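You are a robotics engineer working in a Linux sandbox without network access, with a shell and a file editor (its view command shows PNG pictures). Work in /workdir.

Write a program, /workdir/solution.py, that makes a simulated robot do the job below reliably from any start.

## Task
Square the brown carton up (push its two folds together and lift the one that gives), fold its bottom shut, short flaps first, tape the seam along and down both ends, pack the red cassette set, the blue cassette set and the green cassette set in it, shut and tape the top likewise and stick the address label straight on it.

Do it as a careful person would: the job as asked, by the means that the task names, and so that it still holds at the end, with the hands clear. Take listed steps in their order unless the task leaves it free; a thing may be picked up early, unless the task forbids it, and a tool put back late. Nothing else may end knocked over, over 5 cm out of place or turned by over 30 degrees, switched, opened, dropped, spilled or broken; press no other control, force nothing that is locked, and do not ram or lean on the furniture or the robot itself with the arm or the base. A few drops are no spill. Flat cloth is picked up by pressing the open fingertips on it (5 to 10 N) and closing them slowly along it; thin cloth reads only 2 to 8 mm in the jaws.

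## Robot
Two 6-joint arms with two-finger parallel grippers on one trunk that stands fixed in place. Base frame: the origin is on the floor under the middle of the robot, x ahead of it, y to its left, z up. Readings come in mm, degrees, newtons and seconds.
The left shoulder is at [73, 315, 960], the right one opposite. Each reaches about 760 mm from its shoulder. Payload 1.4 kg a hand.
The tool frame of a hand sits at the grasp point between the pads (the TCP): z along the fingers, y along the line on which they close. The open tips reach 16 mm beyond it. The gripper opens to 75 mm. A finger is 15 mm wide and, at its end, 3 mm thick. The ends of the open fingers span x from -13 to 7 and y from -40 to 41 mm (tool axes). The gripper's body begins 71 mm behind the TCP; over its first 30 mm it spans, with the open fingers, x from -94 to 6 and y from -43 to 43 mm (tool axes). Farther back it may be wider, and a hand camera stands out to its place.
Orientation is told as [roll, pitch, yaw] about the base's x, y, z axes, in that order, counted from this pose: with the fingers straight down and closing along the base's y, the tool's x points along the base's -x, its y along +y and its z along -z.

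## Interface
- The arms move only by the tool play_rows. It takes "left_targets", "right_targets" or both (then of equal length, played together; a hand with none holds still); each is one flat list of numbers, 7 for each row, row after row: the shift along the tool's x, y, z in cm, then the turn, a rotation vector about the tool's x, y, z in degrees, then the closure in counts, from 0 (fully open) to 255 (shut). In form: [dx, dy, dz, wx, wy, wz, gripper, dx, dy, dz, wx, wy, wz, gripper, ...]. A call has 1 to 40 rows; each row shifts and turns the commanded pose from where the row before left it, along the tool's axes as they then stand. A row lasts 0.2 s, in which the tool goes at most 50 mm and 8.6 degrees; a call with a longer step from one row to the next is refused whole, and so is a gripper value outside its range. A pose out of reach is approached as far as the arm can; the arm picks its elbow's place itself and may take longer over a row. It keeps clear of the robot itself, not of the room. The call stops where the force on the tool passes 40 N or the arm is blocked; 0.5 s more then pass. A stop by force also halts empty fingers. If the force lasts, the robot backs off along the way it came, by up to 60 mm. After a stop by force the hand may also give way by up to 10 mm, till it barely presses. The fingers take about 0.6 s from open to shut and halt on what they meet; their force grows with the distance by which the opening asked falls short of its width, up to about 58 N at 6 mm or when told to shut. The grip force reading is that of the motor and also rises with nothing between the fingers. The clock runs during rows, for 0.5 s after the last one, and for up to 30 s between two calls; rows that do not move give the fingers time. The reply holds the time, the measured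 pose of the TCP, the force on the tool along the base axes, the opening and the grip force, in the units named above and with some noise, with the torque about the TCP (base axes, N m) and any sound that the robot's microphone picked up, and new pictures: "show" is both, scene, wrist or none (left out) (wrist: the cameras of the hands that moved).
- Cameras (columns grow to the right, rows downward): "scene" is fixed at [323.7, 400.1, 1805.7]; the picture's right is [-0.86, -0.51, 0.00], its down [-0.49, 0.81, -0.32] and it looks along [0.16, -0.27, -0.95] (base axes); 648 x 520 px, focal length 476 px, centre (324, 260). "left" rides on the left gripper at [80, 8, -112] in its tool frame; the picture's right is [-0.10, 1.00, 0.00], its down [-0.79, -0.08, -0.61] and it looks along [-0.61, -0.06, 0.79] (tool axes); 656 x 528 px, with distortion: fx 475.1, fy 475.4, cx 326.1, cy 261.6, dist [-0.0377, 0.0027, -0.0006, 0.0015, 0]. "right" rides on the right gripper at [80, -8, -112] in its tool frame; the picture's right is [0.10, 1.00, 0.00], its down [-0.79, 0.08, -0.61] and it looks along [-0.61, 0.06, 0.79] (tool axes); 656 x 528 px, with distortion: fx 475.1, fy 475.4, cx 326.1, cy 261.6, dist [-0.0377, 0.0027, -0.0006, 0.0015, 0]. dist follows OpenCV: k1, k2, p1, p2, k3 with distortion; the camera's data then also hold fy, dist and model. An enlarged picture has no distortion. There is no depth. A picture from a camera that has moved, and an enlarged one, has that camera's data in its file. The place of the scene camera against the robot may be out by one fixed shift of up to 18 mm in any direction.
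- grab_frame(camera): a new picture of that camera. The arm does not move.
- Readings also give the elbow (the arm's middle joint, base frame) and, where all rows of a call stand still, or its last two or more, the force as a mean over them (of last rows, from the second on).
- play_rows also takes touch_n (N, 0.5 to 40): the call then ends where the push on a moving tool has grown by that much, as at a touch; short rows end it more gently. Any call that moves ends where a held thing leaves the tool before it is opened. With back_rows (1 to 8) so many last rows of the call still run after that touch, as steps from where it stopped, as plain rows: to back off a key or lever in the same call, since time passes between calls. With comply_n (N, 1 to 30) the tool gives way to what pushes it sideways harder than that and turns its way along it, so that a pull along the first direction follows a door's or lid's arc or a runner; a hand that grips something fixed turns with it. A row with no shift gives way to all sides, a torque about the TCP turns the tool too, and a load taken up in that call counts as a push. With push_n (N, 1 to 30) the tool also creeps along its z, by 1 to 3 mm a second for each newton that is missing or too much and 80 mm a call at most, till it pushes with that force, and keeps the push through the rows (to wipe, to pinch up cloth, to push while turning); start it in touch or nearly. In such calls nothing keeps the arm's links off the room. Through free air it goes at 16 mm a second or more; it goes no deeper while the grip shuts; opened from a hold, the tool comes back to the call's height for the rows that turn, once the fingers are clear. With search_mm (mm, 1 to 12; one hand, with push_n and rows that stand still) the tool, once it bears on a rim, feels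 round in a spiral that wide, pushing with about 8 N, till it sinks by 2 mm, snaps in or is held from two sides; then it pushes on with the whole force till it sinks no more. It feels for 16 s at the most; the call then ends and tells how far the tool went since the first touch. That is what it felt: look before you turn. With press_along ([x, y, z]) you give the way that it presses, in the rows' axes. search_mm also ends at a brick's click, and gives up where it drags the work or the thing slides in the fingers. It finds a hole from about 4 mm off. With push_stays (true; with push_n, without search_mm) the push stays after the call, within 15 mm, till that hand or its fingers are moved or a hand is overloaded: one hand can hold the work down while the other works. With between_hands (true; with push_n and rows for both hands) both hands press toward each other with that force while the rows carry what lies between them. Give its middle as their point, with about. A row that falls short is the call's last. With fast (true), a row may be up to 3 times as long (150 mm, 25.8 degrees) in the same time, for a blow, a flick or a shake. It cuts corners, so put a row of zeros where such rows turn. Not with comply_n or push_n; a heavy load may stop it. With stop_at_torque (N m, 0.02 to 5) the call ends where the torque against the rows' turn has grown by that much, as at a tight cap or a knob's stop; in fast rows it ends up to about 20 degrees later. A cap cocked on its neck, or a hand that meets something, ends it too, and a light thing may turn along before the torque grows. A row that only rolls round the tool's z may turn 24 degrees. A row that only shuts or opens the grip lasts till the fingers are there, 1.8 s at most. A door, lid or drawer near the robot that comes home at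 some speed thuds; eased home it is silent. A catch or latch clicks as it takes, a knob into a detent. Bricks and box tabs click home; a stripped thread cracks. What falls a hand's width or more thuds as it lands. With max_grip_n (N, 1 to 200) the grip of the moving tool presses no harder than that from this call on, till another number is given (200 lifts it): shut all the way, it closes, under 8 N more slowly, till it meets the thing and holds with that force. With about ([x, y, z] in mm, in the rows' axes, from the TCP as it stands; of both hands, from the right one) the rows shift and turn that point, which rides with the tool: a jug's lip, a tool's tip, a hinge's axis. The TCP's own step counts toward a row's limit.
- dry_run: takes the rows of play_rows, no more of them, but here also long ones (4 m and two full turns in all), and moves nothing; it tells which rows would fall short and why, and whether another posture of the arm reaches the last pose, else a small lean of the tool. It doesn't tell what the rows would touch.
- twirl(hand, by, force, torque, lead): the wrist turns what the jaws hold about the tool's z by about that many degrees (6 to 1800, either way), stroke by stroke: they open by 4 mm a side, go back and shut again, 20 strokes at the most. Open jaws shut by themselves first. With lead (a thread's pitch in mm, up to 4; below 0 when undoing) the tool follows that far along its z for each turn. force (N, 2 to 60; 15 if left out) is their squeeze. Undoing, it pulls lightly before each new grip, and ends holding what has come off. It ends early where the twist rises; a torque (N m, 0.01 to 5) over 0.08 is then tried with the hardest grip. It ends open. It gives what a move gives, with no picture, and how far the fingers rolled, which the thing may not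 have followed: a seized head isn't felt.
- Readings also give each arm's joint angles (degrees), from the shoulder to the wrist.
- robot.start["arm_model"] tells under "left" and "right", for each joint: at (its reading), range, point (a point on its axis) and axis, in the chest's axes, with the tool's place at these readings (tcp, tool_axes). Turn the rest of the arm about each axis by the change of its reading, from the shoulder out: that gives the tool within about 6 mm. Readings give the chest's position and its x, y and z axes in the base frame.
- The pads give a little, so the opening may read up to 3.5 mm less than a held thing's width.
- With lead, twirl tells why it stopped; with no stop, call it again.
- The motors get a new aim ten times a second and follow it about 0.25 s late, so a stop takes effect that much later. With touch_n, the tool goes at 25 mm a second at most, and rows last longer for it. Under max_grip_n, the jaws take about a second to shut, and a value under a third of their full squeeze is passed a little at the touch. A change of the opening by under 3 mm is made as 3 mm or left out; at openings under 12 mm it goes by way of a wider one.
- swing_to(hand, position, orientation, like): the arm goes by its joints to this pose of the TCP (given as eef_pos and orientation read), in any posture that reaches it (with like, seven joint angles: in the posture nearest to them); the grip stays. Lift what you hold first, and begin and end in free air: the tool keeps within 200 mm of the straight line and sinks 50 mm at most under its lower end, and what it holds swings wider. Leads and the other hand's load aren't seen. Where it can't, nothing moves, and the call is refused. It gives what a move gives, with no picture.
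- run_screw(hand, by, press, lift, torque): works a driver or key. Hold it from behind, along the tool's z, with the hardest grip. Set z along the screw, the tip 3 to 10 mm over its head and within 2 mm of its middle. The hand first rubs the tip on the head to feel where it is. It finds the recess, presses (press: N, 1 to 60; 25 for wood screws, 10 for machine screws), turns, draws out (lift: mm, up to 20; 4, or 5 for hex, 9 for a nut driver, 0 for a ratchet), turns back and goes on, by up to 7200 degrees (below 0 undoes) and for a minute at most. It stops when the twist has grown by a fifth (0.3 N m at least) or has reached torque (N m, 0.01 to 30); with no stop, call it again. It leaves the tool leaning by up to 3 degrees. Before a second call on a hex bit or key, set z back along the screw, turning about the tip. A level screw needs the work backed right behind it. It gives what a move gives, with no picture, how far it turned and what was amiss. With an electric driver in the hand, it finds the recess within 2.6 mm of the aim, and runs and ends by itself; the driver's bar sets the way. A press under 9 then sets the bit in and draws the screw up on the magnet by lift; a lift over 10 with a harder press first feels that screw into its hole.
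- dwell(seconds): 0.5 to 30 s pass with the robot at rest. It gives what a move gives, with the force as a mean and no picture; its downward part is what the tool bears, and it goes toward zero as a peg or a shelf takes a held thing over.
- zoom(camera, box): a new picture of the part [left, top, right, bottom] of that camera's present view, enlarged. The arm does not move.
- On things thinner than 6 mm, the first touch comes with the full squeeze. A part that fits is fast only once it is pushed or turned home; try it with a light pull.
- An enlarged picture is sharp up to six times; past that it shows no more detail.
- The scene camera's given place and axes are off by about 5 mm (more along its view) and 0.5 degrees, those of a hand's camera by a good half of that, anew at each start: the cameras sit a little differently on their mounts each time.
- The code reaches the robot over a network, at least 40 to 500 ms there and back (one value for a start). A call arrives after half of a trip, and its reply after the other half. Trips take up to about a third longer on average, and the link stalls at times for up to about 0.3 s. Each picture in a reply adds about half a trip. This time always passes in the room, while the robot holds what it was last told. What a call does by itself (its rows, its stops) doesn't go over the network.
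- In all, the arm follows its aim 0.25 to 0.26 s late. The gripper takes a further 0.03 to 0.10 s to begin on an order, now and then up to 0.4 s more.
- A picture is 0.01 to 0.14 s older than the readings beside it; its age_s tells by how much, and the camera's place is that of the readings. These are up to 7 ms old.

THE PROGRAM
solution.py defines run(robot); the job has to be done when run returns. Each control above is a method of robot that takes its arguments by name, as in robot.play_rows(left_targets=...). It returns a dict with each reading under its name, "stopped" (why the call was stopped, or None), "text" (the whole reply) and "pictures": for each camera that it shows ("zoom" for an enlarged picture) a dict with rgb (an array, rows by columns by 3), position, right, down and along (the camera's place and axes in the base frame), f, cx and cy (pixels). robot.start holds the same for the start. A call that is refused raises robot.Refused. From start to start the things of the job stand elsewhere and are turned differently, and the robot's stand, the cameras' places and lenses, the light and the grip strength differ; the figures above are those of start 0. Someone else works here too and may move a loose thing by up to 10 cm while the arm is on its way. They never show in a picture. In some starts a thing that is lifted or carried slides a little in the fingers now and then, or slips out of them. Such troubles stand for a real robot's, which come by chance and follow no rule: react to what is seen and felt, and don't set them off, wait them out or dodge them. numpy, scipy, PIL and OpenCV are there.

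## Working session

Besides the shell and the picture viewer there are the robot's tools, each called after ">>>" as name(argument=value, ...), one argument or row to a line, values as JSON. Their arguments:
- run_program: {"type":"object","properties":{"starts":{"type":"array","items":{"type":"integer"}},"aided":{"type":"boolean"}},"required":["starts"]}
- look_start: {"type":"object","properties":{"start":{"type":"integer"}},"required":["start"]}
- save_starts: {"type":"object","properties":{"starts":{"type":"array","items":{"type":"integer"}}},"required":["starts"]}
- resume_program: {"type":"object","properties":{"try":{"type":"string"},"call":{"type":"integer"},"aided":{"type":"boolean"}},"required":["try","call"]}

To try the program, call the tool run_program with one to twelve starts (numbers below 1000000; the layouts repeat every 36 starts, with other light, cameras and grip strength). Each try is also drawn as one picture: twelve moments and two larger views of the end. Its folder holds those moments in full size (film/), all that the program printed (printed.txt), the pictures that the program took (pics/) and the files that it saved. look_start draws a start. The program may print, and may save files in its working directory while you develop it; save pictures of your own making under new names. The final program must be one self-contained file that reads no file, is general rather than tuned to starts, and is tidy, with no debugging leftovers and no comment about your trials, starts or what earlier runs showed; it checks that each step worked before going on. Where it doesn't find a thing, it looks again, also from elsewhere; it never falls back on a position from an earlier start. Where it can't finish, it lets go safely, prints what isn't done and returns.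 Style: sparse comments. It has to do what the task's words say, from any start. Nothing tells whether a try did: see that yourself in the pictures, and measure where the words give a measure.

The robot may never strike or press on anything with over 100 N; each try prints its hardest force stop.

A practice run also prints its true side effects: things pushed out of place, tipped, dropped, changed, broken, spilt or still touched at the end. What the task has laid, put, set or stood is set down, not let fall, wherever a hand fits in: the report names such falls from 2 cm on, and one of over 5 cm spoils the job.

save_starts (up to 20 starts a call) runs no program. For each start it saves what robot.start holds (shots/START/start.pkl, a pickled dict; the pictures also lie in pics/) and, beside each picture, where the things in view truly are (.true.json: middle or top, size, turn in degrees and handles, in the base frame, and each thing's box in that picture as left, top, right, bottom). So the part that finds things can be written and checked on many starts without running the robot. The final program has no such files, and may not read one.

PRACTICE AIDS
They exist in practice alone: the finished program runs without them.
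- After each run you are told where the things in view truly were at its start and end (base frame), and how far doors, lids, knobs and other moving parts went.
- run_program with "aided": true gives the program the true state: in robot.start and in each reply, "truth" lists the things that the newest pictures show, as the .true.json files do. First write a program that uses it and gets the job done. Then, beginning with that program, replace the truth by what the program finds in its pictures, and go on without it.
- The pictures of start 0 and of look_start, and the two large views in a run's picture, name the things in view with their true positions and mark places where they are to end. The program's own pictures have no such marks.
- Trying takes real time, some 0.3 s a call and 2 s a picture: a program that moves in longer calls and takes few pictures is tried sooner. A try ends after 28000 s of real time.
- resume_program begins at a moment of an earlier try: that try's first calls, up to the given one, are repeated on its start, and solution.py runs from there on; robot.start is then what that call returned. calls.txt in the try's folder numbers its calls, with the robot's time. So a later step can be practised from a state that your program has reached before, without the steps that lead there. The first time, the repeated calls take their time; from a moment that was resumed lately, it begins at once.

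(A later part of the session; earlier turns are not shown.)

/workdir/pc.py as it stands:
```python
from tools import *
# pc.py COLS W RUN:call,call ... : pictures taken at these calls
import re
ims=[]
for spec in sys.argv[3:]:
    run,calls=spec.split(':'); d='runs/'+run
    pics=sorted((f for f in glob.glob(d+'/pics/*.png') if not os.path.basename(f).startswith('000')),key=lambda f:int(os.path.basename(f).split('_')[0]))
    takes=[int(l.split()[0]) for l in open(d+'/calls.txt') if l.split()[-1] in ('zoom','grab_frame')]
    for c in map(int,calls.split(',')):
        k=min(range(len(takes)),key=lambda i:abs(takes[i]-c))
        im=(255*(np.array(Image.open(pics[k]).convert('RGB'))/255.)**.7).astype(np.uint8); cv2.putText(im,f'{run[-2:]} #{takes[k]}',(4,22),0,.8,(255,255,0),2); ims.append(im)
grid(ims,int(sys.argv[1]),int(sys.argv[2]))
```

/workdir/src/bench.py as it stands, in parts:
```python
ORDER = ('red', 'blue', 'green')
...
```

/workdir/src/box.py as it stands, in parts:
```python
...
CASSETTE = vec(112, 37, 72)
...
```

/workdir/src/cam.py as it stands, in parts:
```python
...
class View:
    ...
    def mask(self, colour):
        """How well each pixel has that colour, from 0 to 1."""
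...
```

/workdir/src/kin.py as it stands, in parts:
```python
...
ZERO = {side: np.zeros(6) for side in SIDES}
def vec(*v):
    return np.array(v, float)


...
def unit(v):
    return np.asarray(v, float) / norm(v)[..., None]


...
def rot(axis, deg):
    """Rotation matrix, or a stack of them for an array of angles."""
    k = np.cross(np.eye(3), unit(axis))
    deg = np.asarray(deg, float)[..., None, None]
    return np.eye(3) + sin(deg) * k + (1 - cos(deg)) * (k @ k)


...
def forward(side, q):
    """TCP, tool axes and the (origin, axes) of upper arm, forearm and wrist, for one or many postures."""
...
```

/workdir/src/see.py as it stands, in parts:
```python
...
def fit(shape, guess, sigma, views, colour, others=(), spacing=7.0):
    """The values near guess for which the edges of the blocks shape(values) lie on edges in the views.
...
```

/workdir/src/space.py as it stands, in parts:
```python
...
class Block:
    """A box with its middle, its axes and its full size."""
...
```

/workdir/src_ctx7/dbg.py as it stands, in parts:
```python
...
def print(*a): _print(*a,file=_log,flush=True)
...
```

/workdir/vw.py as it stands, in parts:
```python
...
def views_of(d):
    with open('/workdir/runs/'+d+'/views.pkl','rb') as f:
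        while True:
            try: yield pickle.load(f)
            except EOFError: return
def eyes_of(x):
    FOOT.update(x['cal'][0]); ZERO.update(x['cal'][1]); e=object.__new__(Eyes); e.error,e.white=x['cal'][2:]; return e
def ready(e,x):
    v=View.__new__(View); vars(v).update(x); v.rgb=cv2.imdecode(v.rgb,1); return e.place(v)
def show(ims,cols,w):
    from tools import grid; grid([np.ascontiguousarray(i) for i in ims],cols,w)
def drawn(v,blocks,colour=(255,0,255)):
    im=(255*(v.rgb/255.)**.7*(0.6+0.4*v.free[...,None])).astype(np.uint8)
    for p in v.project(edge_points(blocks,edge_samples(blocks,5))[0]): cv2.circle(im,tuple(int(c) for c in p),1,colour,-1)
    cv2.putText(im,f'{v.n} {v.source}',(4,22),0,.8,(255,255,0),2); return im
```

View /tmp/m.png

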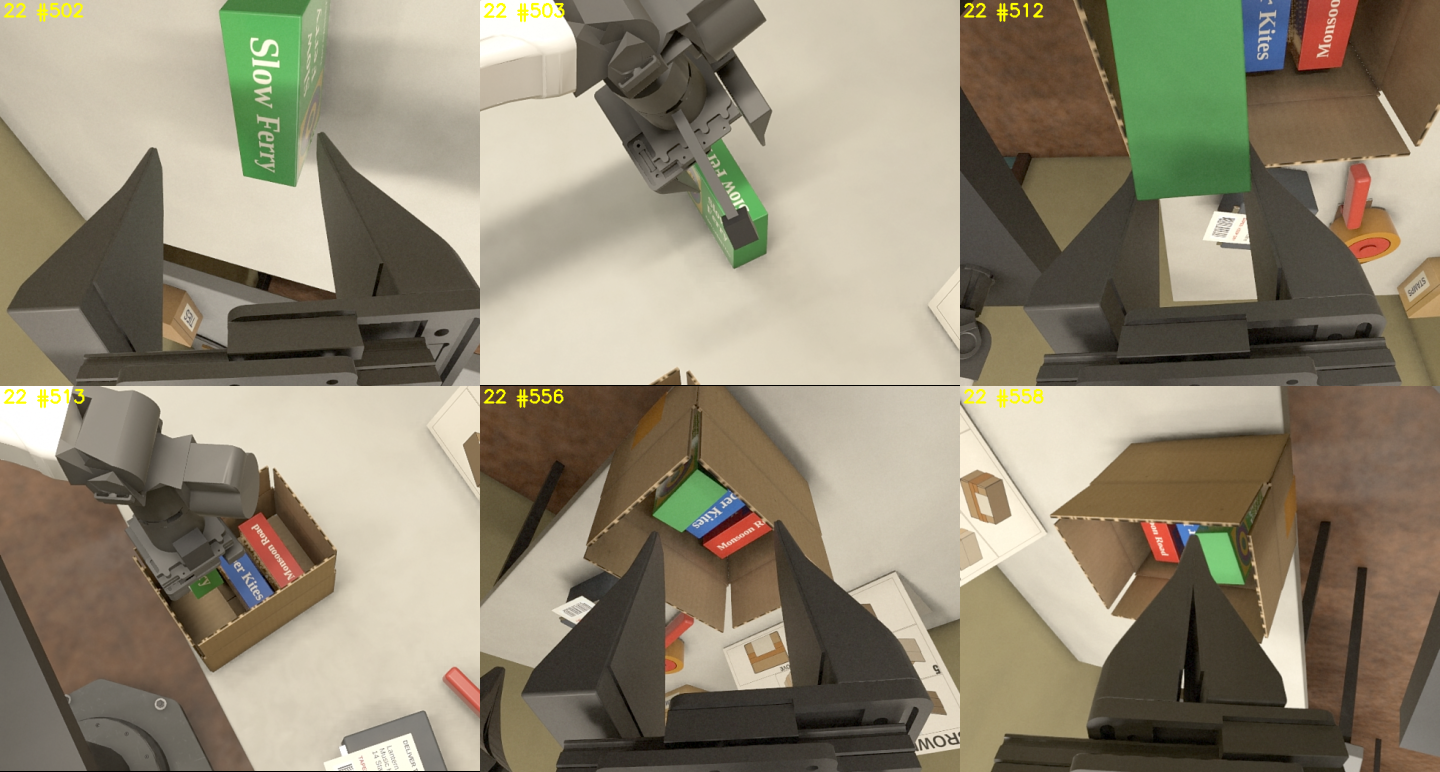

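```bash
cd /workdir && cat src/see.py src/cam.py | cut -c1-200; grep -n -A22 'def arm_solids' src/space.py; cat vw.py
```

```text
def first_hit(eye, points, blocks, shrink=0.0):
    """How far along the way from the eye to each point the first block lies, as a fraction."""
    first = np.full(points.shape[:-1], np.inf)
    for block in blocks:
        half = np.maximum(block.size / 2 - shrink, 0.01)
        start, way = (eye - block.middle) @ block.axes, (points - eye) @ block.axes + 1e-9
        a, b = (-half - start) / way, (half - start) / way
        enter = np.minimum(a, b).max(-1)
        first = np.minimum(first, np.where((enter < np.maximum(a, b).min(-1)) & (enter > 0), enter, np.inf))
    return first


def edge_samples(blocks, spacing):
    """Points along the blocks' edges: the block, the edge's axis and the place in units of the block's size."""
    rows = []
    for (b, block), axis in itertools.product(enumerate(blocks), range(3)):
        count = int(block.size[axis] / spacing)
        corners = itertools.product((-0.5, 0.5) if block.size[0] > 5 else (0,), (-0.5, 0.5))
        for t, corner in itertools.product(range(count), corners):
            rows.append((b, axis, *np.insert(corner, axis, (t + 0.5) / count - 0.5)))
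    rows = np.array(rows)
    return rows[:, 0].astype(int), rows[:, 1].astype(int), rows[:, 2:]


def edge_points(blocks, samples):
    which, axis, place = samples
    middles, axes, sizes = (np.array([getattr(b, k) for b in blocks])[which] for k in ('middle', 'axes', 'size'))
    return middles + (axes @ (place * sizes)[..., None])[..., 0], axes[np.arange(len(which)), :, axis]


def facing(block, eye):
    """Of a thin plate, whose rims look dark, only the face that is turned to the eye."""
    if block.size[0] > 5:
        return block
    normal = block.axes[:, 0] * np.sign((eye - block.middle) @ block.axes[:, 0])
    return Block(block.middle + normal * block.size[0] / 2, block.axes, block.size * vec(0, 1, 1))


def edge_evidence(view, blocks, samples, colour, others, offsets):
    """For the edge points in sight: their indices, normals, whether they are on the outline, and how much
    the picture looks like their edge at each offset along the normal."""
    blocks = [facing(b, view.p) for b in blocks]
    points, ways = edge_points(blocks, samples)
    sight = points - view.p
    seen = (first_hit(view.p, points, blocks + others, 0.6) > 1) & (np.abs((unit(sight) * ways).sum(-1)) < 0.95)
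    seen = np.flatnonzero(seen & (view.sample(view.free, points[None])[0] > 0.9))
    if not len(seen):
        return seen, np.zeros((0, 3)), np.zeros(0, bool), np.zeros((0, len(offsets)))
    points, normals = points[seen], unit(np.cross(sight, ways)[seen])
    pixel = norm(sight[seen])[:, None, None] / view.K[0, 0] * normals[:, None]
    line = points[:, None] + offsets[:, None] * normals[:, None]
    tones = view.tones()
    step = sum(view.sample(tones, line + pixel + ways[seen, None] * t) - view.sample(tones, line - pixel + ways[seen, None] * t)
               for t in (-1.5, 0, 1.5)) / 3
    strength = norm(step) + 2 * norm(step - step.mean(-1, keepdims=True))
    body = [np.isfinite(first_hit(view.p, points + s * vec(1.5, 7)[:, None, None] * normals, blocks)).any(0)[:, None] for s in (-1, 1)]
    shown = [view.sample(view.mask(colour), line + s * 2.5 * pixel) for s in (-1, 1)]
    gate = np.prod([np.where(b, m, 1 - 0.6 * m) for b, m in zip(body, shown)], 0) * np.where(body[0] & body[1], 0.6, 1)
    return seen, normals, (body[0] ^ body[1])[:, 0], strength / (strength + 0.3) * gate * view.sample(view.free, line)


def fit(shape, guess, sigma, views, colour, others=(), spacing=7.0):
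    """The values near guess for which the edges of the blocks shape(values) lie on edges in the views.

    Also returns the share of the outline that the pictures bear out and the length of it in sight."""
    guess, sigma, random = np.array(guess, float), np.array(sigma, float), np.random.default_rng(0)
    samples, values = edge_samples(shape(guess), spacing), guess
    for spread in (1, 0.5, 0.2, 0.06):
        blocks = shape(values)
        points = edge_points(blocks, samples)[0]
        moves = np.array([edge_points(shape(values + 0.01 * s), samples)[0] - points for s in np.diag(sigma)]) * 100
        reach = 2 + 2 * spread * np.percentile(norm(norm(moves).T), 90)
        offsets = np.linspace(-reach, reach, 101)
        parts = [edge_evidence(v, blocks, samples, colour, list(others), offsets) for v in views]
        seen, normals, outline, evidence = map(np.concatenate, zip(*parts))
        if outline.sum() < 5:
            return guess, 0.0, 0.0
        slopes, rows = (moves[:, seen] * normals).sum(-1) * 50 / reach, np.arange(len(seen))
        best, scatter = np.zeros(len(guess)), np.full(len(guess), float(spread))
        for width in (9, 7, 5, 3, 2, 1):
            smooth = ndimage.uniform_filter1d(ndimage.maximum_filter1d(evidence, width), width + 1 - width % 2)
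            trials = best + scatter * random.normal(size=(300, len(guess)))
            score = smooth[rows, np.clip(np.rint(trials @ slopes).astype(int) + 50, 0, 100)].sum(1)
            elite = trials[np.argsort(norm(trials + (values - guess) / sigma) ** 2 * 0.5 - score)[:20]]
            best, scatter = elite.mean(0), elite.std(0) * 1.2 + 0.03 * spread
        values = values + best * sigma
    found = ndimage.maximum_filter1d(evidence, int(150 / reach) | 1)[rows, np.clip(np.rint(best @ slopes).astype(int) + 50, 0, 100)]
    return values, (found[outline] > 0.3).mean(), outline.sum() * spacing


CELL = 5.0
GROUND = np.stack(np.meshgrid(np.arange(150, 880, CELL), np.arange(-850, 800, CELL), [TABLE], indexing='ij'), -1)[:, :, 0]


def plan_of(views, colour, height, others=()):
    """For each cell of the table, how well the views agree on that colour at that height; nan where none sees it."""
    points, total, count = GROUND + Z * height, 0, 0
    for view in views:
        free = (view.sample(view.free, points) > 0.9) & (first_hit(view.p, points, others) > 1)
        total, count = total + free * view.sample(view.mask(colour), points), count + free
    return total / np.where(count, count, np.nan)


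def patch(yaw, size, offset=(0, 0), rim=15.0):
    """A template for plans: a rectangle against its surround."""
    half = np.ceil((norm(vec(*size)) / 2 + norm(vec(*offset)) + rim) / CELL)
    cells = np.stack(np.meshgrid(*[np.arange(-half, half + 1) * CELL] * 2, indexing='ij'), -1) @ rot(Z, yaw)[:2, :2]
    beyond = (np.abs(cells - offset) - np.divide(size, 2)).max(-1)
    inner, outer = beyond < 0, (beyond > 0) & (beyond < rim)
    return inner / inner.sum() - 0.7 * outer / outer.sum()


def locate(layers, period=180, count=3, least=0.2):
    """The few (x, y, yaw) at which the layers, each a plan with a patch's size and offset, match best."""
    yaws, found = np.arange(0, period, 5), []
    scores = np.array([sum(cv2.filter2D(np.nan_to_num(plan, nan=0.15), -1, patch(yaw, *form)) for plan, *form in layers) for yaw in yaws])
    while len(found) < count and scores.max() > least * len(layers):
        k, i, j = np.unravel_index(np.argmax(scores), scores.shape)
        found.append(vec(*GROUND[i, j, :2], wrap(yaws[k])))
        scores[np.abs(wrap(yaws - yaws[k], period)) < 30, max(i - 3, 0):i + 4, max(j - 3, 0):j + 4] = 0
    return found


def best_fit(shape, guesses, *details, least=0.55):
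    """Of the fits from several guesses, the values that the pictures bear out best; None if they bear out none."""
    values, best = None, least
    for guess in guesses:
        found, support, _ = fit(shape, guess, *details)
        if support > best:
            values, best = found, support
        if best > 0.85:
            break
    SUPPORT[0] = best * 100
    return values
# Hue, half its width, least and most saturation, least and most brightness, all against the table's grey.
COLOURS = {'red': (-8, 17, 0.25, 9, -2.2, 9), 'green': (-143, 25, 0.2, 9, -1.8, 9), 'blue': (120, 25, 0.25, 9, -1.6, 9),
           'card': (-58, 13, 0.22, 0.75, -1.4, 9), 'tape': (-66, 12, 0.68, 9, -1.7, 9),
           'dark': (0, 999, -9, 0.35, -9, -0.7), 'paper': (0, 999, -9, 0.2, -0.3, 9)}


def within(x, low, high, soft):
    return np.clip(np.minimum(x - low, high - x) / soft + 0.5, 0, 1)


class View:
    """A picture without distortion and the camera that took it."""

    def __init__(self, picture, source):
        self.source, self.rgb = source, np.ascontiguousarray(picture['rgb'])
        self.K = np.array([[picture['f'], 0, picture['cx'] - 0.5],
                           [0, picture.get('fy', picture['f']), picture['cy'] - 0.5], [0, 0, 1]])
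        if picture.get('dist') is not None:
            self.rgb = cv2.undistort(self.rgb, self.K, np.array(picture['dist'], float))
        self.p = np.array(picture['position'], float)
        self.R = Rot.from_matrix(np.column_stack([picture[k] for k in ('right', 'down', 'along')])).as_matrix()

    def reset(self, white):
        self.free = np.pad(np.ones(np.subtract(self.rgb.shape[:2], 8), np.float32), 4)
        self.white, self.masks = white, {}

    def project(self, points):
        d = (np.asarray(points, float) - self.p) @ self.R
        return d[..., :2] / np.maximum(d[..., 2:], 1e-3) * self.K.diagonal()[:2] + self.K[:2, 2]

    def rays(self, pixels):
        xy = (np.asarray(pixels, float) - self.K[:2, 2]) / self.K.diagonal()[:2]
        return np.concatenate([xy, np.ones_like(xy[..., :1])], -1) @ self.R.T

    def sample(self, image, points):
        """The image's values at a grid of points in space; zero outside the picture."""
        return cv2.remap(image, np.clip(self.project(points), -9, 9999).astype(np.float32), None, cv2.INTER_LINEAR)

    def hide(self, balls):
        """Marks the part of the picture that a solid round these balls covers."""
        balls = balls[(balls[:, :3] - self.p) @ self.R[:, 2] > balls[:, 3] / 2 + 8]
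        if len(balls):
            ring = rot(Z, np.arange(0, 360, 30)) @ X @ self.R.T
            pixels = self.project(balls[:, None, :3] + ring * (balls[:, 3:, None] * 1.1 + 2)).reshape(-1, 2)
            cv2.fillConvexPoly(self.free, cv2.convexHull(np.clip(pixels, -2e4, 2e4).astype(np.int32)), 0)

    def tones(self):
        return np.log((cv2.GaussianBlur(self.rgb.astype(np.float32), (0, 0), 0.8) + 8) / (self.white + 8).astype(np.float32))

    def mask(self, colour):
        """How well each pixel has that colour, from 0 to 1."""
        if colour not in self.masks:
            r, g, b = np.moveaxis(self.tones(), -1, 0)
            hue, width, pale, rich, dim, bright = COLOURS[colour]
            self.masks[colour] = (within(wrap(np.degrees(np.arctan2(b - g, r - g)) - hue), -width, width, 8)
                                  * within(np.hypot(r - g, b - g), pale, rich, 0.12) * within(g, dim, bright, 0.3))
        return self.masks[colour]
41:def arm_solids(side, q, width, load=None):
42-    """Groups of balls whose hulls cover the arm, for what it hides from a camera."""
43-    p, R, links = forward(side, q)
44-    finger = FINGER_HULL + vec(0, width / 2, 0, 0)
45-    hand = [HAND_BALLS[:13], HAND_BALLS[13:16], HAND_BALLS[16:], finger, finger * vec(1, -1, 1, 1)] + ([] if load is None else [load])
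46-    return [place_balls(b, *link) for b, link in zip(LINK_BALLS, links)] + [place_balls(b, p, R) for b in hand]
47-
48-
49-def outline(block, spacing=20.0):
50-    """Points round a block at its middle height, as balls without size."""
51-    corners = block.size[:2] / 2 * np.array([(1, 1), (-1, 1), (-1, -1), (1, -1), (1, 1)])
52-    rim = np.concatenate([np.linspace(p, q, int(norm(q - p) / spacing) + 1, False) for p, q in zip(corners, corners[1:])])
53-    return np.pad(block.middle + rim @ block.axes[:, :2].T, ((0, 0), (0, 1)))
54-
55-
56-def gap(balls, blocks):
57-    """The least distance between the balls and the blocks."""
58-    least = np.full(balls.shape[:-2], 1e3)
59-    for block in blocks:
60-        least = np.minimum(least, (block.distance(balls[..., :3]) - balls[..., 3]).min(-1))
61-    return least
62-
63-
from an import *
import an
def views_of(d):
    with open('/workdir/runs/'+d+'/views.pkl','rb') as f:
        while True:
            try: yield pickle.load(f)
            except EOFError: return
def eyes_of(x):
    FOOT.update(x['cal'][0]); ZERO.update(x['cal'][1]); e=object.__new__(Eyes); e.error,e.white=x['cal'][2:]; return e
def ready(e,x):
    v=View.__new__(View); vars(v).update(x); v.rgb=cv2.imdecode(v.rgb,1); return e.place(v)
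def show(ims,cols,w):
    from tools import grid; grid([np.ascontiguousarray(i) for i in ims],cols,w)
def drawn(v,blocks,colour=(255,0,255)):
    im=(255*(v.rgb/255.)**.7*(0.6+0.4*v.free[...,None])).astype(np.uint8)
    for p in v.project(edge_points(blocks,edge_samples(blocks,5))[0]): cv2.circle(im,tuple(int(c) for c in p),1,colour,-1)
    cv2.putText(im,f'{v.n} {v.source}',(4,22),0,.8,(255,255,0),2); return im
```

```bash
cd /workdir && for f in runs/08[134]_*/log.txt runs/07[789]_*/log.txt; do sed -n '/>> 9/,/>> 10/p' $f | grep -E '^pick|^put' | awk -v f=$f '{print substr(f,6,12), $0}'; done | grep -A1 -E 'pick [a-z]+ [0-9]+ \[ *-?(22|11)\.' | cut -c1-150 | head -60
```

```text
084_start122 pick green 1 [-22.   67.    8.8] [-18.   0.  26.] [ 0.24  0.   -0.97] -0.3 [380.4  36.2]
084_start122 put [ -6.5  38.7 -19.4] 37.0 16.0
084_start122 pick green 1 [-22.   67.    8.8] [-18.   0.  26.] [ 0.24  0.   -0.97] -0.8 [370.6  52.1]
084_start122 pick green 1 [-22.   67.    8.8] [-18.   0.  26.] [ 0.24  0.   -0.97] -0.8 [371.9  52.9]
084_start123 pick red 1 [ 0. 56.  0.] [-18.   0.  26.] [ 0.24  0.   -0.97] 1.9 [482.5  73.1]
--
084_start124 pick green 0 [-11.   61.    4.4] [18.  0. 26.] [-0.24  0.   -0.97] 1.6 [383.9  34.5]
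084_start124 put [-3.8  2.1  0.3] 37.0 12.1
--
084_start127 pick blue 0 [-11.   61.    4.4] [28.  0. 26.] [-0.12  0.   -0.99] 6.0 [433.1  37.8]
084_start127 put [-1.4 -2.   0.4] 36.1 13.4
--
084_start131 pick blue 0 [-11.   61.    4.4] [28.  0. 26.] [-0.12  0.   -0.99] 7.6 [435.9  39.9]
084_start131 put [-0.4 -1.3  0.7] 36.6 10.8
```

```bash
cd /workdir && head -12 an.py | cut -c1-200; cat > ih.py <<'EOF'
from vw import *
import sys,glob,os,pickle
out=[]
for d in sorted(sum((glob.glob('/workdir/runs/'+r+'_*') for r in sys.argv[1:]),[])):
    d=os.path.basename(d)
    try:
        for x in views_of(d):
            load=x['arms']['left'][2]
            if x['source']=='left' and load is not None and len(load)==6: out.append((d,x))
    except Exception as e: print(d,e)
pickle.dump(out,open('/tmp/ih.pkl','wb')); print(len(out))
EOF
python3 ih.py 081 083 084
```

```text
import pickle,numpy as np,itertools
src=open('/workdir/solution.py').read().replace("open('log.txt','w')","__import__('sys').stdout")
exec(compile(src,'/workdir/solution.py','exec'),globals())
class R0: start=pickle.load(open('/workdir/shots/13/start.pkl','rb'))
a=Arms(R0); B=[TABLE_TOP,easel((658,-1),-98,470),Block((325,-416,777),-71,(122,144,76)),Block((538,-452,769),-99,(307,125,58))]
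def why(side,ps,Rs,blocks,width=10,load=None,touched=()):
    q,room=inverse(side,ps,Rs); b=arm_balls(side,q,width,load)
    for i in range(len(ps)):
        d=np.array([k.distance(b[i,:,:3])-b[i,:,3] for k in list(blocks)+ROBOT_BODY]); d[len(blocks):,:4]=99; k,j=np.unravel_index(d.argmin(),d.shape)
        print('  ',side[0],i,ps[i].round().astype(int).tolist(),'q',q[i].round().astype(int).tolist(),'room',int(room[i]),'gap',int(d.min()),'block',k,'ball',j,'touched',int(gap(arm_balls(side,q[i],wi
LAY=pickle.load(open('/workdir/layouts.pkl','rb'))
def bench(st):
93
```

```bash
cd /workdir && cat > ih2.py <<'EOF'
from vw import *
import sys,time
V=pickle.load(open('/tmp/ih.pkl','rb'))
def nominal(load):
    c=load[:,:3]; m=c.mean(0); ex=unit(c[4]-c[0]); ez=unit(c[1]-c[0]); return m,np.column_stack([ex,np.cross(ez,ex),ez])
ims=[];R=[]
for d,x in V:
    e=eyes_of(x); load=x['arms']['left'][2]; x=dict(x); x['arms']=dict(x['arms']); q,w,_=x['arms']['left']; x['arms']['left']=(q,w,None)
    v=ready(e,x); m,A=nominal(load); p,T,_=forward('left',q+ZERO['left'])
    colour=max(ORDER,key=lambda c:v.mask(c)[:300,220:440].sum())
    def shape(k):
        r=rot(Y,k[2]); return [Block(p+T@(r@(m+vec(k[0],k[3],k[1]))),T@r@A,CASSETTE)]
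    t=time.time(); res=[fit(shape,(0,0,g,0),(5,4,8,1.5),[v],colour,(),5) for g in (0,)]
    k,s,l=max(res,key=lambda r:r[1])
    tr=[t for t in x['truth'] if t['name']=='cassette set' and t['centre'][2]>830]
    print(d,x['n'],colour,'m',m.round(),'k',k.round(1),'sup %.2f %d'%(s,l),[( ((np.array(t['centre'])-p)@T-m).round().tolist(),t['tilt']) for t in tr])
    ims.append(drawn(v,shape(k)))
pickle.dump(ims,open('/tmp/ims.pkl','wb'))
show(ims[-24:],6,270)
EOF
python3 ih2.py | cut -c4-150
```

```text
_start25 502 red m [-11.   0.  30.] k [-2.2 -1.7  0.3 -1. ] sup 0.70 280 [([-1.0, 1.0, -3.0], 1)]
_start25 530 blue m [-21.   0.  32.] k [-2.9  2.   0.4 -0.7] sup 1.00 275 [([-2.0, 0.0, -1.0], 1)]
_start25 558 green m [-5.  0. 31.] k [-2.2  0.8  0.1 -0.7] sup 0.88 200 [([-1.0, 0.0, -2.0], 0)]
_start26 483 red m [-11.   0.  30.] k [2.8 5.1 1.6 0.1] sup 0.83 230 [([4.0, -7.0, -2.0], 0)]
_start26 528 blue m [-25.   0.  29.] k [-3.8  1.9  5.8 -0.4] sup 1.00 285 [([2.0, -7.0, -1.0], 5)]
_start26 573 green m [-11.   0.  30.] k [-3.3  2.7  0.8 -0.6] sup 0.74 290 [([-1.0, -8.0, -6.0], 3)]
_start29 750 red m [-25.   0.  29.] k [ 1.5 -1.7  1.1  0.3] sup 1.00 265 [([5.0, -3.0, -2.0], 1)]
_start29 778 blue m [-21.   0.  32.] k [ 2.6  0.4  1.2 -0.2] sup 1.00 260 [([5.0, -4.0, -1.0], 2)]
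_start29 806 green m [-11.   0.  30.] k [1.1 0.5 1.  0.1] sup 1.00 215 [([4.0, -4.0, -2.0], 1)]
_start30 470 red m [-11.   0.  30.] k [ 2.6  0.3  3.2 -0.5] sup 0.78 245 [([8.0, 11.0, -4.0], 2)]
_start30 499 blue m [-25.   0.  29.] k [-0.9  1.9  0.9 -0.2] sup 1.00 260 [([2.0, 11.0, -2.0], 0)]
_start30 527 green m [-11.   0.  30.] k [ 1.5 -0.   0.7 -0.2] sup 0.96 270 [([5.0, 12.0, -5.0], 1)]
_start31 513 red m [-11.   0.  30.] k [ 1.4  4.2 -0.5  0.6] sup 0.88 240 [([7.0, 5.0, 1.0], 0)]
_start31 541 blue m [-25.   0.  29.] k [-2.1 -1.   3.3  0.9] sup 1.00 260 [([6.0, 5.0, -3.0], 3)]
_start31 569 green m [-11.   0.  30.] k [-0.6  4.3  0.3  0.7] sup 0.98 260 [([7.0, 5.0, 0.0], 1)]
_start33 513 red m [-15.   0.  28.] k [-2.5 -7.1  0.3 -0.4] sup 0.98 245 [([5.0, 5.0, -13.0], 1)]
_start33 541 blue m [-21.   0.  32.] k [ 0.4  3.   0.4 -0.2] sup 1.00 265 [([8.0, 5.0, -3.0], 0)]
_start34 577 red m [-11.   0.  30.] k [-0.3 -2.6 -1.2 -0. ] sup 0.91 265 [([-5.0, 4.0, -5.0], 1)]
_start34 606 blue m [-25.   0.  29.] k [-1.6  1.8  0.2  0.2] sup 1.00 260 [([-5.0, 3.0, -1.0], 1)]
_start34 634 green m [-11.   0.  30.] k [-1.3 -0.1 -0.3  0. ] sup 0.98 280 [([-5.0, 3.0, -2.0], 1)]
_start35 560 red m [-11.   0.  30.] k [ 0.4  0.6 -0.4  0.7] sup 0.84 255 [([-1.0, 11.0, -3.0], 0)]
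_start35 588 blue m [-25.   0.  29.] k [-2.8  3.5  3.5  0.5] sup 1.00 275 [([0.0, 11.0, 2.0], 3)]
_start35 624 green m [-11.   0.  30.] k [ 0.4 -0.   0.8  0.5] sup 0.88 240 [([2.0, 11.0, -3.0], 0)]
_start108 548 red m [-11.   0.  30.] k [3.1 6.1 7.  0.2] sup 0.69 225 [([12.0, 2.0, 4.0], 9)]
_start108 586 red m [-11.   0.  30.] k [ 1.9  4.3  1.3 -0.1] sup 0.87 270 [([5.0, 1.0, -2.0], 1)]
_start108 615 blue m [-21.   0.  32.] k [-0.6  4.7  0.8  0.2] sup 0.87 270 [([3.0, 2.0, 1.0], 1)]
_start108 643 green m [-11.   0.  30.] k [-1.7  3.9  1.2  0.7] sup 0.91 275 [([3.0, 3.0, -2.0], 1)]
_start109 781 red m [-11.   0.  30.] k [ 0.2  1.6 -0.2 -0.3] sup 1.00 270 [([-0.0, -4.0, 0.0], 1)]
_start109 809 blue m [-21.   0.  32.] k [-0.6  3.1  0.3  0.3] sup 1.00 270 [([-0.0, -4.0, 1.0], 1)]
_start109 837 green m [-11.   0.  30.] k [ 1.1  1.  -1.  -0. ] sup 1.00 275 [([1.0, -4.0, -1.0], 1)]
_start110 530 red m [-11.   0.  30.] k [ 2.4  1.7  0.1 -0.1] sup 0.78 225 [([7.0, -7.0, -0.0], 0)]
_start110 558 blue m [-25.   0.  29.] k [3.7 3.7 0.8 0.1] sup 1.00 275 [([8.0, -8.0, 2.0], 1)]
_start110 586 green m [-11.   0.  30.] k [ 2.4  4.1  0.9 -0.2] sup 0.96 235 [([7.0, -8.0, 1.0], 0)]
_start111 478 red m [-25.   0.  29.] k [ 0.6  4.1 -0.2  0.2] sup 0.98 275 [([3.0, 8.0, -0.0], 0)]
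_start111 506 blue m [-25.   0.  29.] k [1.3 4.1 0.5 0. ] sup 1.00 275 [([5.0, 7.0, 1.0], 0)]
_start111 535 green m [-11.   0.  30.] k [1.3 5.1 0.7 0.1] sup 0.96 245 [([4.0, 7.0, 0.0], 1)]
_start113 499 red m [-11.   0.  30.] k [-1.2  0.3 -0.3  0.1] sup 0.74 250 [([0.0, 1.0, -1.0], 1)]
_start113 527 blue m [-25.   0.  29.] k [ 0.9 -0.3  0.8  0.3] sup 1.00 270 [([4.0, 1.0, -2.0], 1)]
_start113 555 green m [-5.  0. 31.] k [0.9 5.6 2.8 0.4] sup 0.93 200 [([3.0, 0.0, 3.0], 3)]
_start114 475 red m [-11.   0.  30.] k [0.7 4.4 0.8 0.1] sup 0.86 280 [([0.0, -8.0, -2.0], 0)]
_start114 503 blue m [-21.   0.  32.] k [-1.1  1.1  0.4 -0. ] sup 1.00 275 [([-1.0, -8.0, -3.0], 0)]
_start114 531 green m [-11.   0.  30.] k [-2.1  1.3  0.5  0.3] sup 0.98 270 [([-1.0, -7.0, -2.0], 0)]
_start115 522 red m [-11.   0.  30.] k [-0.6  3.8  0.2  0.3] sup 0.87 275 [([1.0, -7.0, 1.0], 0)]
_start115 550 blue m [-21.   0.  32.] k [1.4 1.5 0.4 0.2] sup 1.00 265 [([4.0, -5.0, -2.0], 0)]
_start115 578 green m [-11.   0.  30.] k [1.3 3.  0.7 0.4] sup 0.98 245 [([4.0, -5.0, -1.0], 1)]
_start116 627 red m [-11.   0.  30.] k [-3.1  2.9  0.6  0.4] sup 0.94 270 [([-0.0, -4.0, 1.0], 0)]
_start116 678 blue m [-21.   0.  32.] k [-6.2  4.3  0.5  0.4] sup 1.00 260 [([-2.0, -4.0, 2.0], 0)]
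_start116 706 green m [-11.   0.  30.] k [-6.8  6.3  2.1  0.6] sup 1.00 270 [([-2.0, -4.0, 3.0], 2)]
_start117 506 red m [-11.   0.  30.] k [ 2.9  2.4  0.8 -0.4] sup 1.00 215 [([4.0, 9.0, 0.0], 1)]
_start117 534 blue m [-21.   0.  32.] k [-0.2  3.3  0.8 -0.2] sup 1.00 265 [([1.0, 9.0, 1.0], 1)]
_start117 562 green m [-11.   0.  30.] k [-3.2  1.6  0.4 -0.3] sup 1.00 265 [([-3.0, 10.0, -1.0], 0)]
_start118 471 red m [-25.   0.  29.] k [-1.5  4.4  1.8 -0.4] sup 0.81 270 [([6.0, 7.0, 1.0], 2)]
_start118 500 blue m [-25.   0.  29.] k [-2.1  4.   0.9  0.2] sup 1.00 270 [([5.0, 8.0, 1.0], 1)]
_start118 528 green m [-11.   0.  30.] k [-1.9  6.7  0.8  0.3] sup 0.91 285 [([4.0, 8.0, 1.0], 1)]
_start119 483 red m [-11.   0.  30.] k [ 0.5  2.4  0.3 -0.1] sup 0.85 265 [([5.0, 7.0, 1.0], 1)]
_start119 511 blue m [-25.   0.  29.] k [-1.6  4.   0.9  0.1] sup 1.00 265 [([3.0, 7.0, 3.0], 1)]
_start119 539 green m [-11.   0.  30.] k [-1.   4.5  1.   0.1] sup 0.91 280 [([4.0, 8.0, 1.0], 1)]
_start120 465 red m [-11.   0.  30.] k [ 0.5 -0.1  0.6  0.4] sup 0.96 270 [([-2.0, 2.0, -3.0], 1)]
_start120 493 blue m [-21.   0.  32.] k [-0.6  1.8  0.7  0.8] sup 1.00 270 [([-1.0, 2.0, -0.0], 1)]
_start120 521 green m [-11.   0.  30.] k [-0.3 -0.8 -0.7  0.6] sup 1.00 275 [([-3.0, 3.0, -3.0], 1)]
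_start121 506 red m [-11.   0.  30.] k [-3.1  3.7  0.2 -0.3] sup 1.00 270 [([-1.0, 10.0, -1.0], 0)]
_start121 534 blue m [-25.   0.  29.] k [-1.4  2.4  0.3  0. ] sup 1.00 265 [([1.0, 11.0, -1.0], 1)]
_start121 562 green m [-11.   0.  30.] k [ 1.2  3.8  0.3 -0.1] sup 1.00 240 [([4.0, 11.0, -1.0], 0)]
_start122 456 red m [-11.   0.  30.] k [-0.2  8.   1.6 -0.1] sup 0.72 235 [([7.0, 3.0, 2.0], 0)]
_start122 484 blue m [-21.   0.  32.] k [-0.3  6.   0.9  0.2] sup 1.00 275 [([9.0, 3.0, 0.0], 1)]
_start122 512 green m [-11.   0.  30.] k [ 4.1  2.6  1.9 -0.2] sup 0.42 200 [([43.0, 3.0, 4.0], 56)]
_start123 502 red m [-11.   0.  30.] k [-2.8 -2.1  2.2  0.1] sup 0.83 265 [([1.0, -4.0, -2.0], 2)]
_start123 530 blue m [-25.   0.  29.] k [-2.8  1.5  0.1 -0. ] sup 1.00 265 [([0.0, -4.0, -1.0], 2)]
_start123 559 green m [-5.  0. 31.] k [ 0.8  0.5  1.  -0.2] sup 0.92 195 [([5.0, -4.0, -2.0], 1)]
_start124 458 red m [-11.   0.  30.] k [-0.1  0.7  1.4 -0.2] sup 0.72 235 [([2.0, 6.0, -3.0], 1)]
_start124 486 blue m [-25.   0.  29.] k [-0.3  1.   1.3 -0.1] sup 0.98 270 [([0.0, 5.0, -2.0], 1)]
_start124 514 green m [-11.   0.  30.] k [-1.9  0.7  1.9 -1.2] sup 0.63 270 [([-1.0, 4.0, -5.0], 3)]
_start125 468 red m [-11.   0.  30.] k [ 0.5 -4.8  0.1  0.6] sup 0.81 265 [([-1.0, 14.0, -7.0], 1)]
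_start125 543 blue m [-25.   0.  29.] k [ 1.7  0.5 -0.3  0.7] sup 1.00 270 [([1.0, 15.0, -3.0], 179)]
_start125 571 green m [-11.   0.  30.] k [ 0.1 -1.4 -0.7  0.7] sup 0.96 270 [([0.0, 14.0, -5.0], 1)]
_start126 459 red m [-11.   0.  30.] k [-3.1  6.5  0.9 -0.6] sup 1.00 290 [([-0.0, 3.0, 4.0], 1)]
_start126 487 blue m [-21.   0.  32.] k [-2.8  5.1  3.6 -0.5] sup 1.00 290 [([2.0, 3.0, 4.0], 3)]
_start126 516 green m [-11.   0.  30.] k [-2.   1.9  0.7 -0.3] sup 1.00 270 [([-0.0, 2.0, -0.0], 0)]
_start127 465 red m [-25.   0.  29.] k [ 2.5  0.6  2.1 -0.6] sup 0.89 265 [([8.0, 0.0, -2.0], 2)]
_start127 493 blue m [-25.   0.  29.] k [ 1.6 -3.5  3.6 -0. ] sup 1.00 255 [([7.0, -1.0, -6.0], 4)]
_start127 521 green m [-11.   0.  30.] k [ 2.8  5.   1.8 -0.5] sup 0.87 225 [([8.0, -1.0, 1.0], 1)]
_start128 515 red m [-11.   0.  30.] k [-1.8 -2.9 -0.  -0.5] sup 0.88 255 [([1.0, -2.0, -6.0], 2)]
_start128 543 blue m [-25.   0.  29.] k [-2.2  1.4  0.  -1.1] sup 1.00 285 [([3.0, -2.0, -3.0], 1)]
_start128 571 green m [-5.  0. 31.] k [-3.4 -1.2 -0.2 -0.4] sup 0.96 240 [([-0.0, -2.0, -5.0], 1)]
_start129 641 red m [-11.   0.  30.] k [-1.3  3.4  2.5 -0.4] sup 0.77 280 []
_start129 669 blue m [-25.   0.  29.] k [-0.6  5.5  1.5 -0.8] sup 1.00 285 []
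_start129 697 green m [-11.   0.  30.] k [-0.   6.7  0.6 -0.3] sup 1.00 280 [([-0.0, -0.0, 4.0], 178)]
_start130 526 red m [-11.   0.  30.] k [-0.5  1.7  0.8  0.2] sup 0.87 275 [([1.0, 6.0, -1.0], 1)]
_start130 554 blue m [-25.   0.  29.] k [0.3 1.4 1.5 0.2] sup 0.96 270 [([2.0, 6.0, 0.0], 1)]
_start130 582 green m [-11.   0.  30.] k [-1.7  4.   0.4 -0.3] sup 0.95 275 [([1.0, 7.0, 1.0], 1)]
_start131 510 red m [-11.   0.  30.] k [ 2.   2.   0.3 -0.3] sup 0.73 275 [([5.0, 3.0, -2.0], 0)]
_start131 538 blue m [-25.   0.  29.] k [-0.5  0.7  2.5  0.1] sup 0.93 275 [([4.0, 3.0, -5.0], 2)]
_start131 566 green m [-11.   0.  30.] k [-3.1  2.6  0.4  0. ] sup 0.82 275 [([1.0, 3.0, -2.0], 0)]
```

View /tmp/m.png

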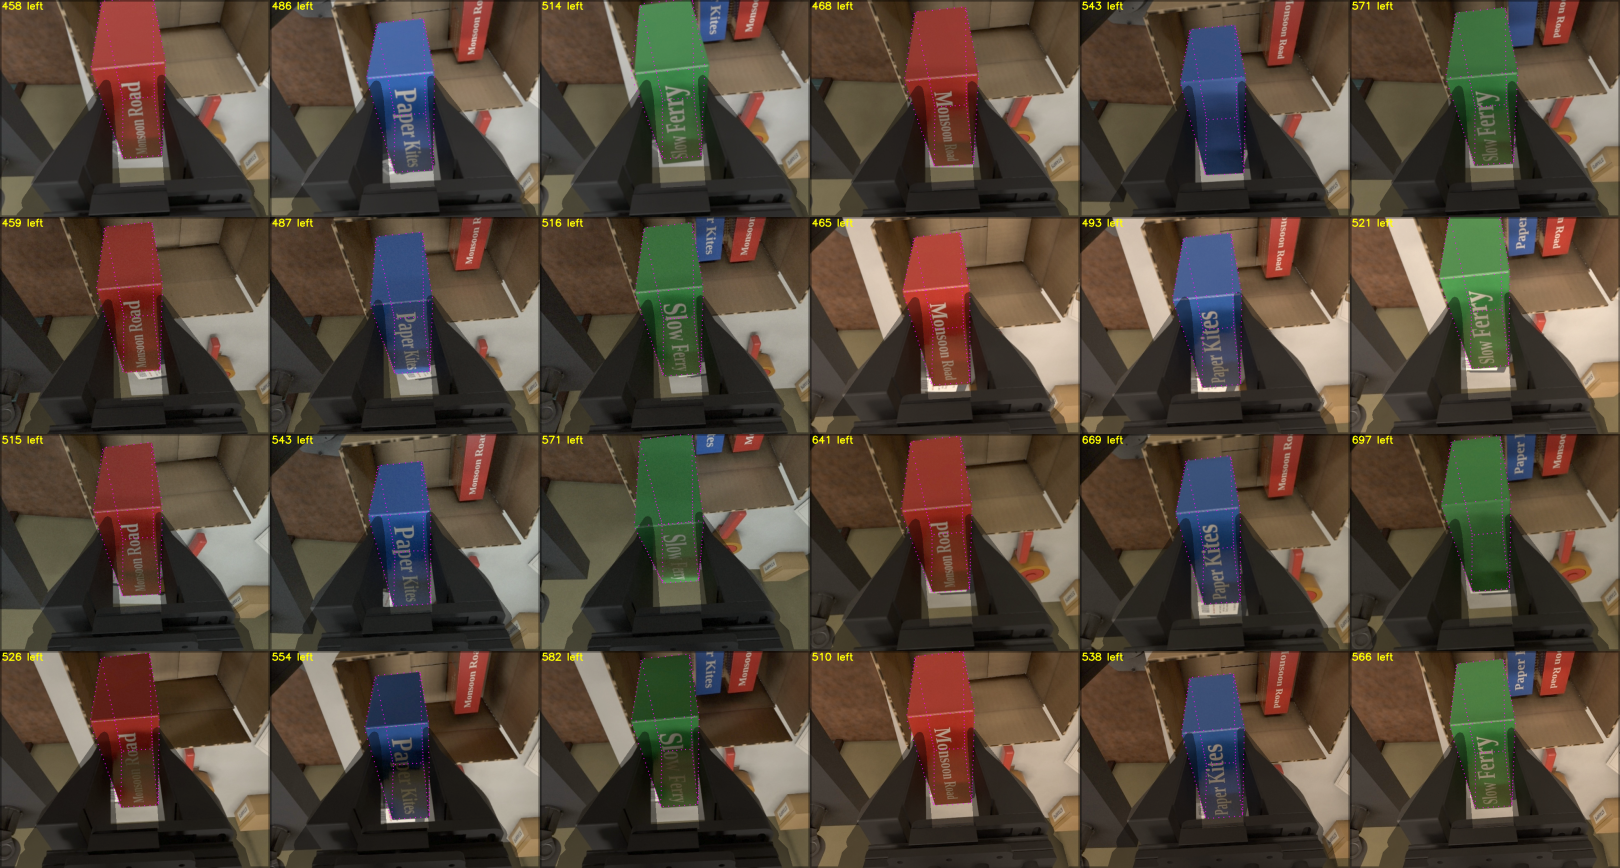

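```bash
cd /workdir && for c in red blue green; do echo $c $(grep -h "^packed $c" runs/08[134]_*/log.txt | awk '{print int($3)}' | sort -n | tr '\n' ' '); done; grep -n 'grab\|zoom' runs/084_start129/calls.txt | awk '$1+0>698 && $1+0<716' ; python3 pc.py 3 420 084_start129:707,709,710,711,713,720
```

```text
red 2391 3017 3205 3323 3335 3350 3351 3392 3453 3530 3554 3585 3619 3642 3652 3657 3737 3754 3779 3911 4139 4184 4269 4348 4384 4506 4668 4733 4939 5155 5769
blue 1374 1421 2050 2099 2161 2171 2200 2204 2207 2225 2306 2319 2341 2345 2350 2392 2438 2534 2627 2631 2725 2867 2939 3107 3188 3367 3421 3596 3771 3791 4186
green 209 1550 1755 1841 1854 2197 2292 2315 2324 2335 2392 2411 2424 2475 2512 2628 2836 2926 2980 3090 3194 3552 3587 3622 3799 3987 4056 4093 4184
705:705 1185.7 s grab_frame
707:707 1187.0 s grab_frame
708:708 1187.3 s zoom
709:709 1188.1 s zoom
711:711 1189.5 s grab_frame
```

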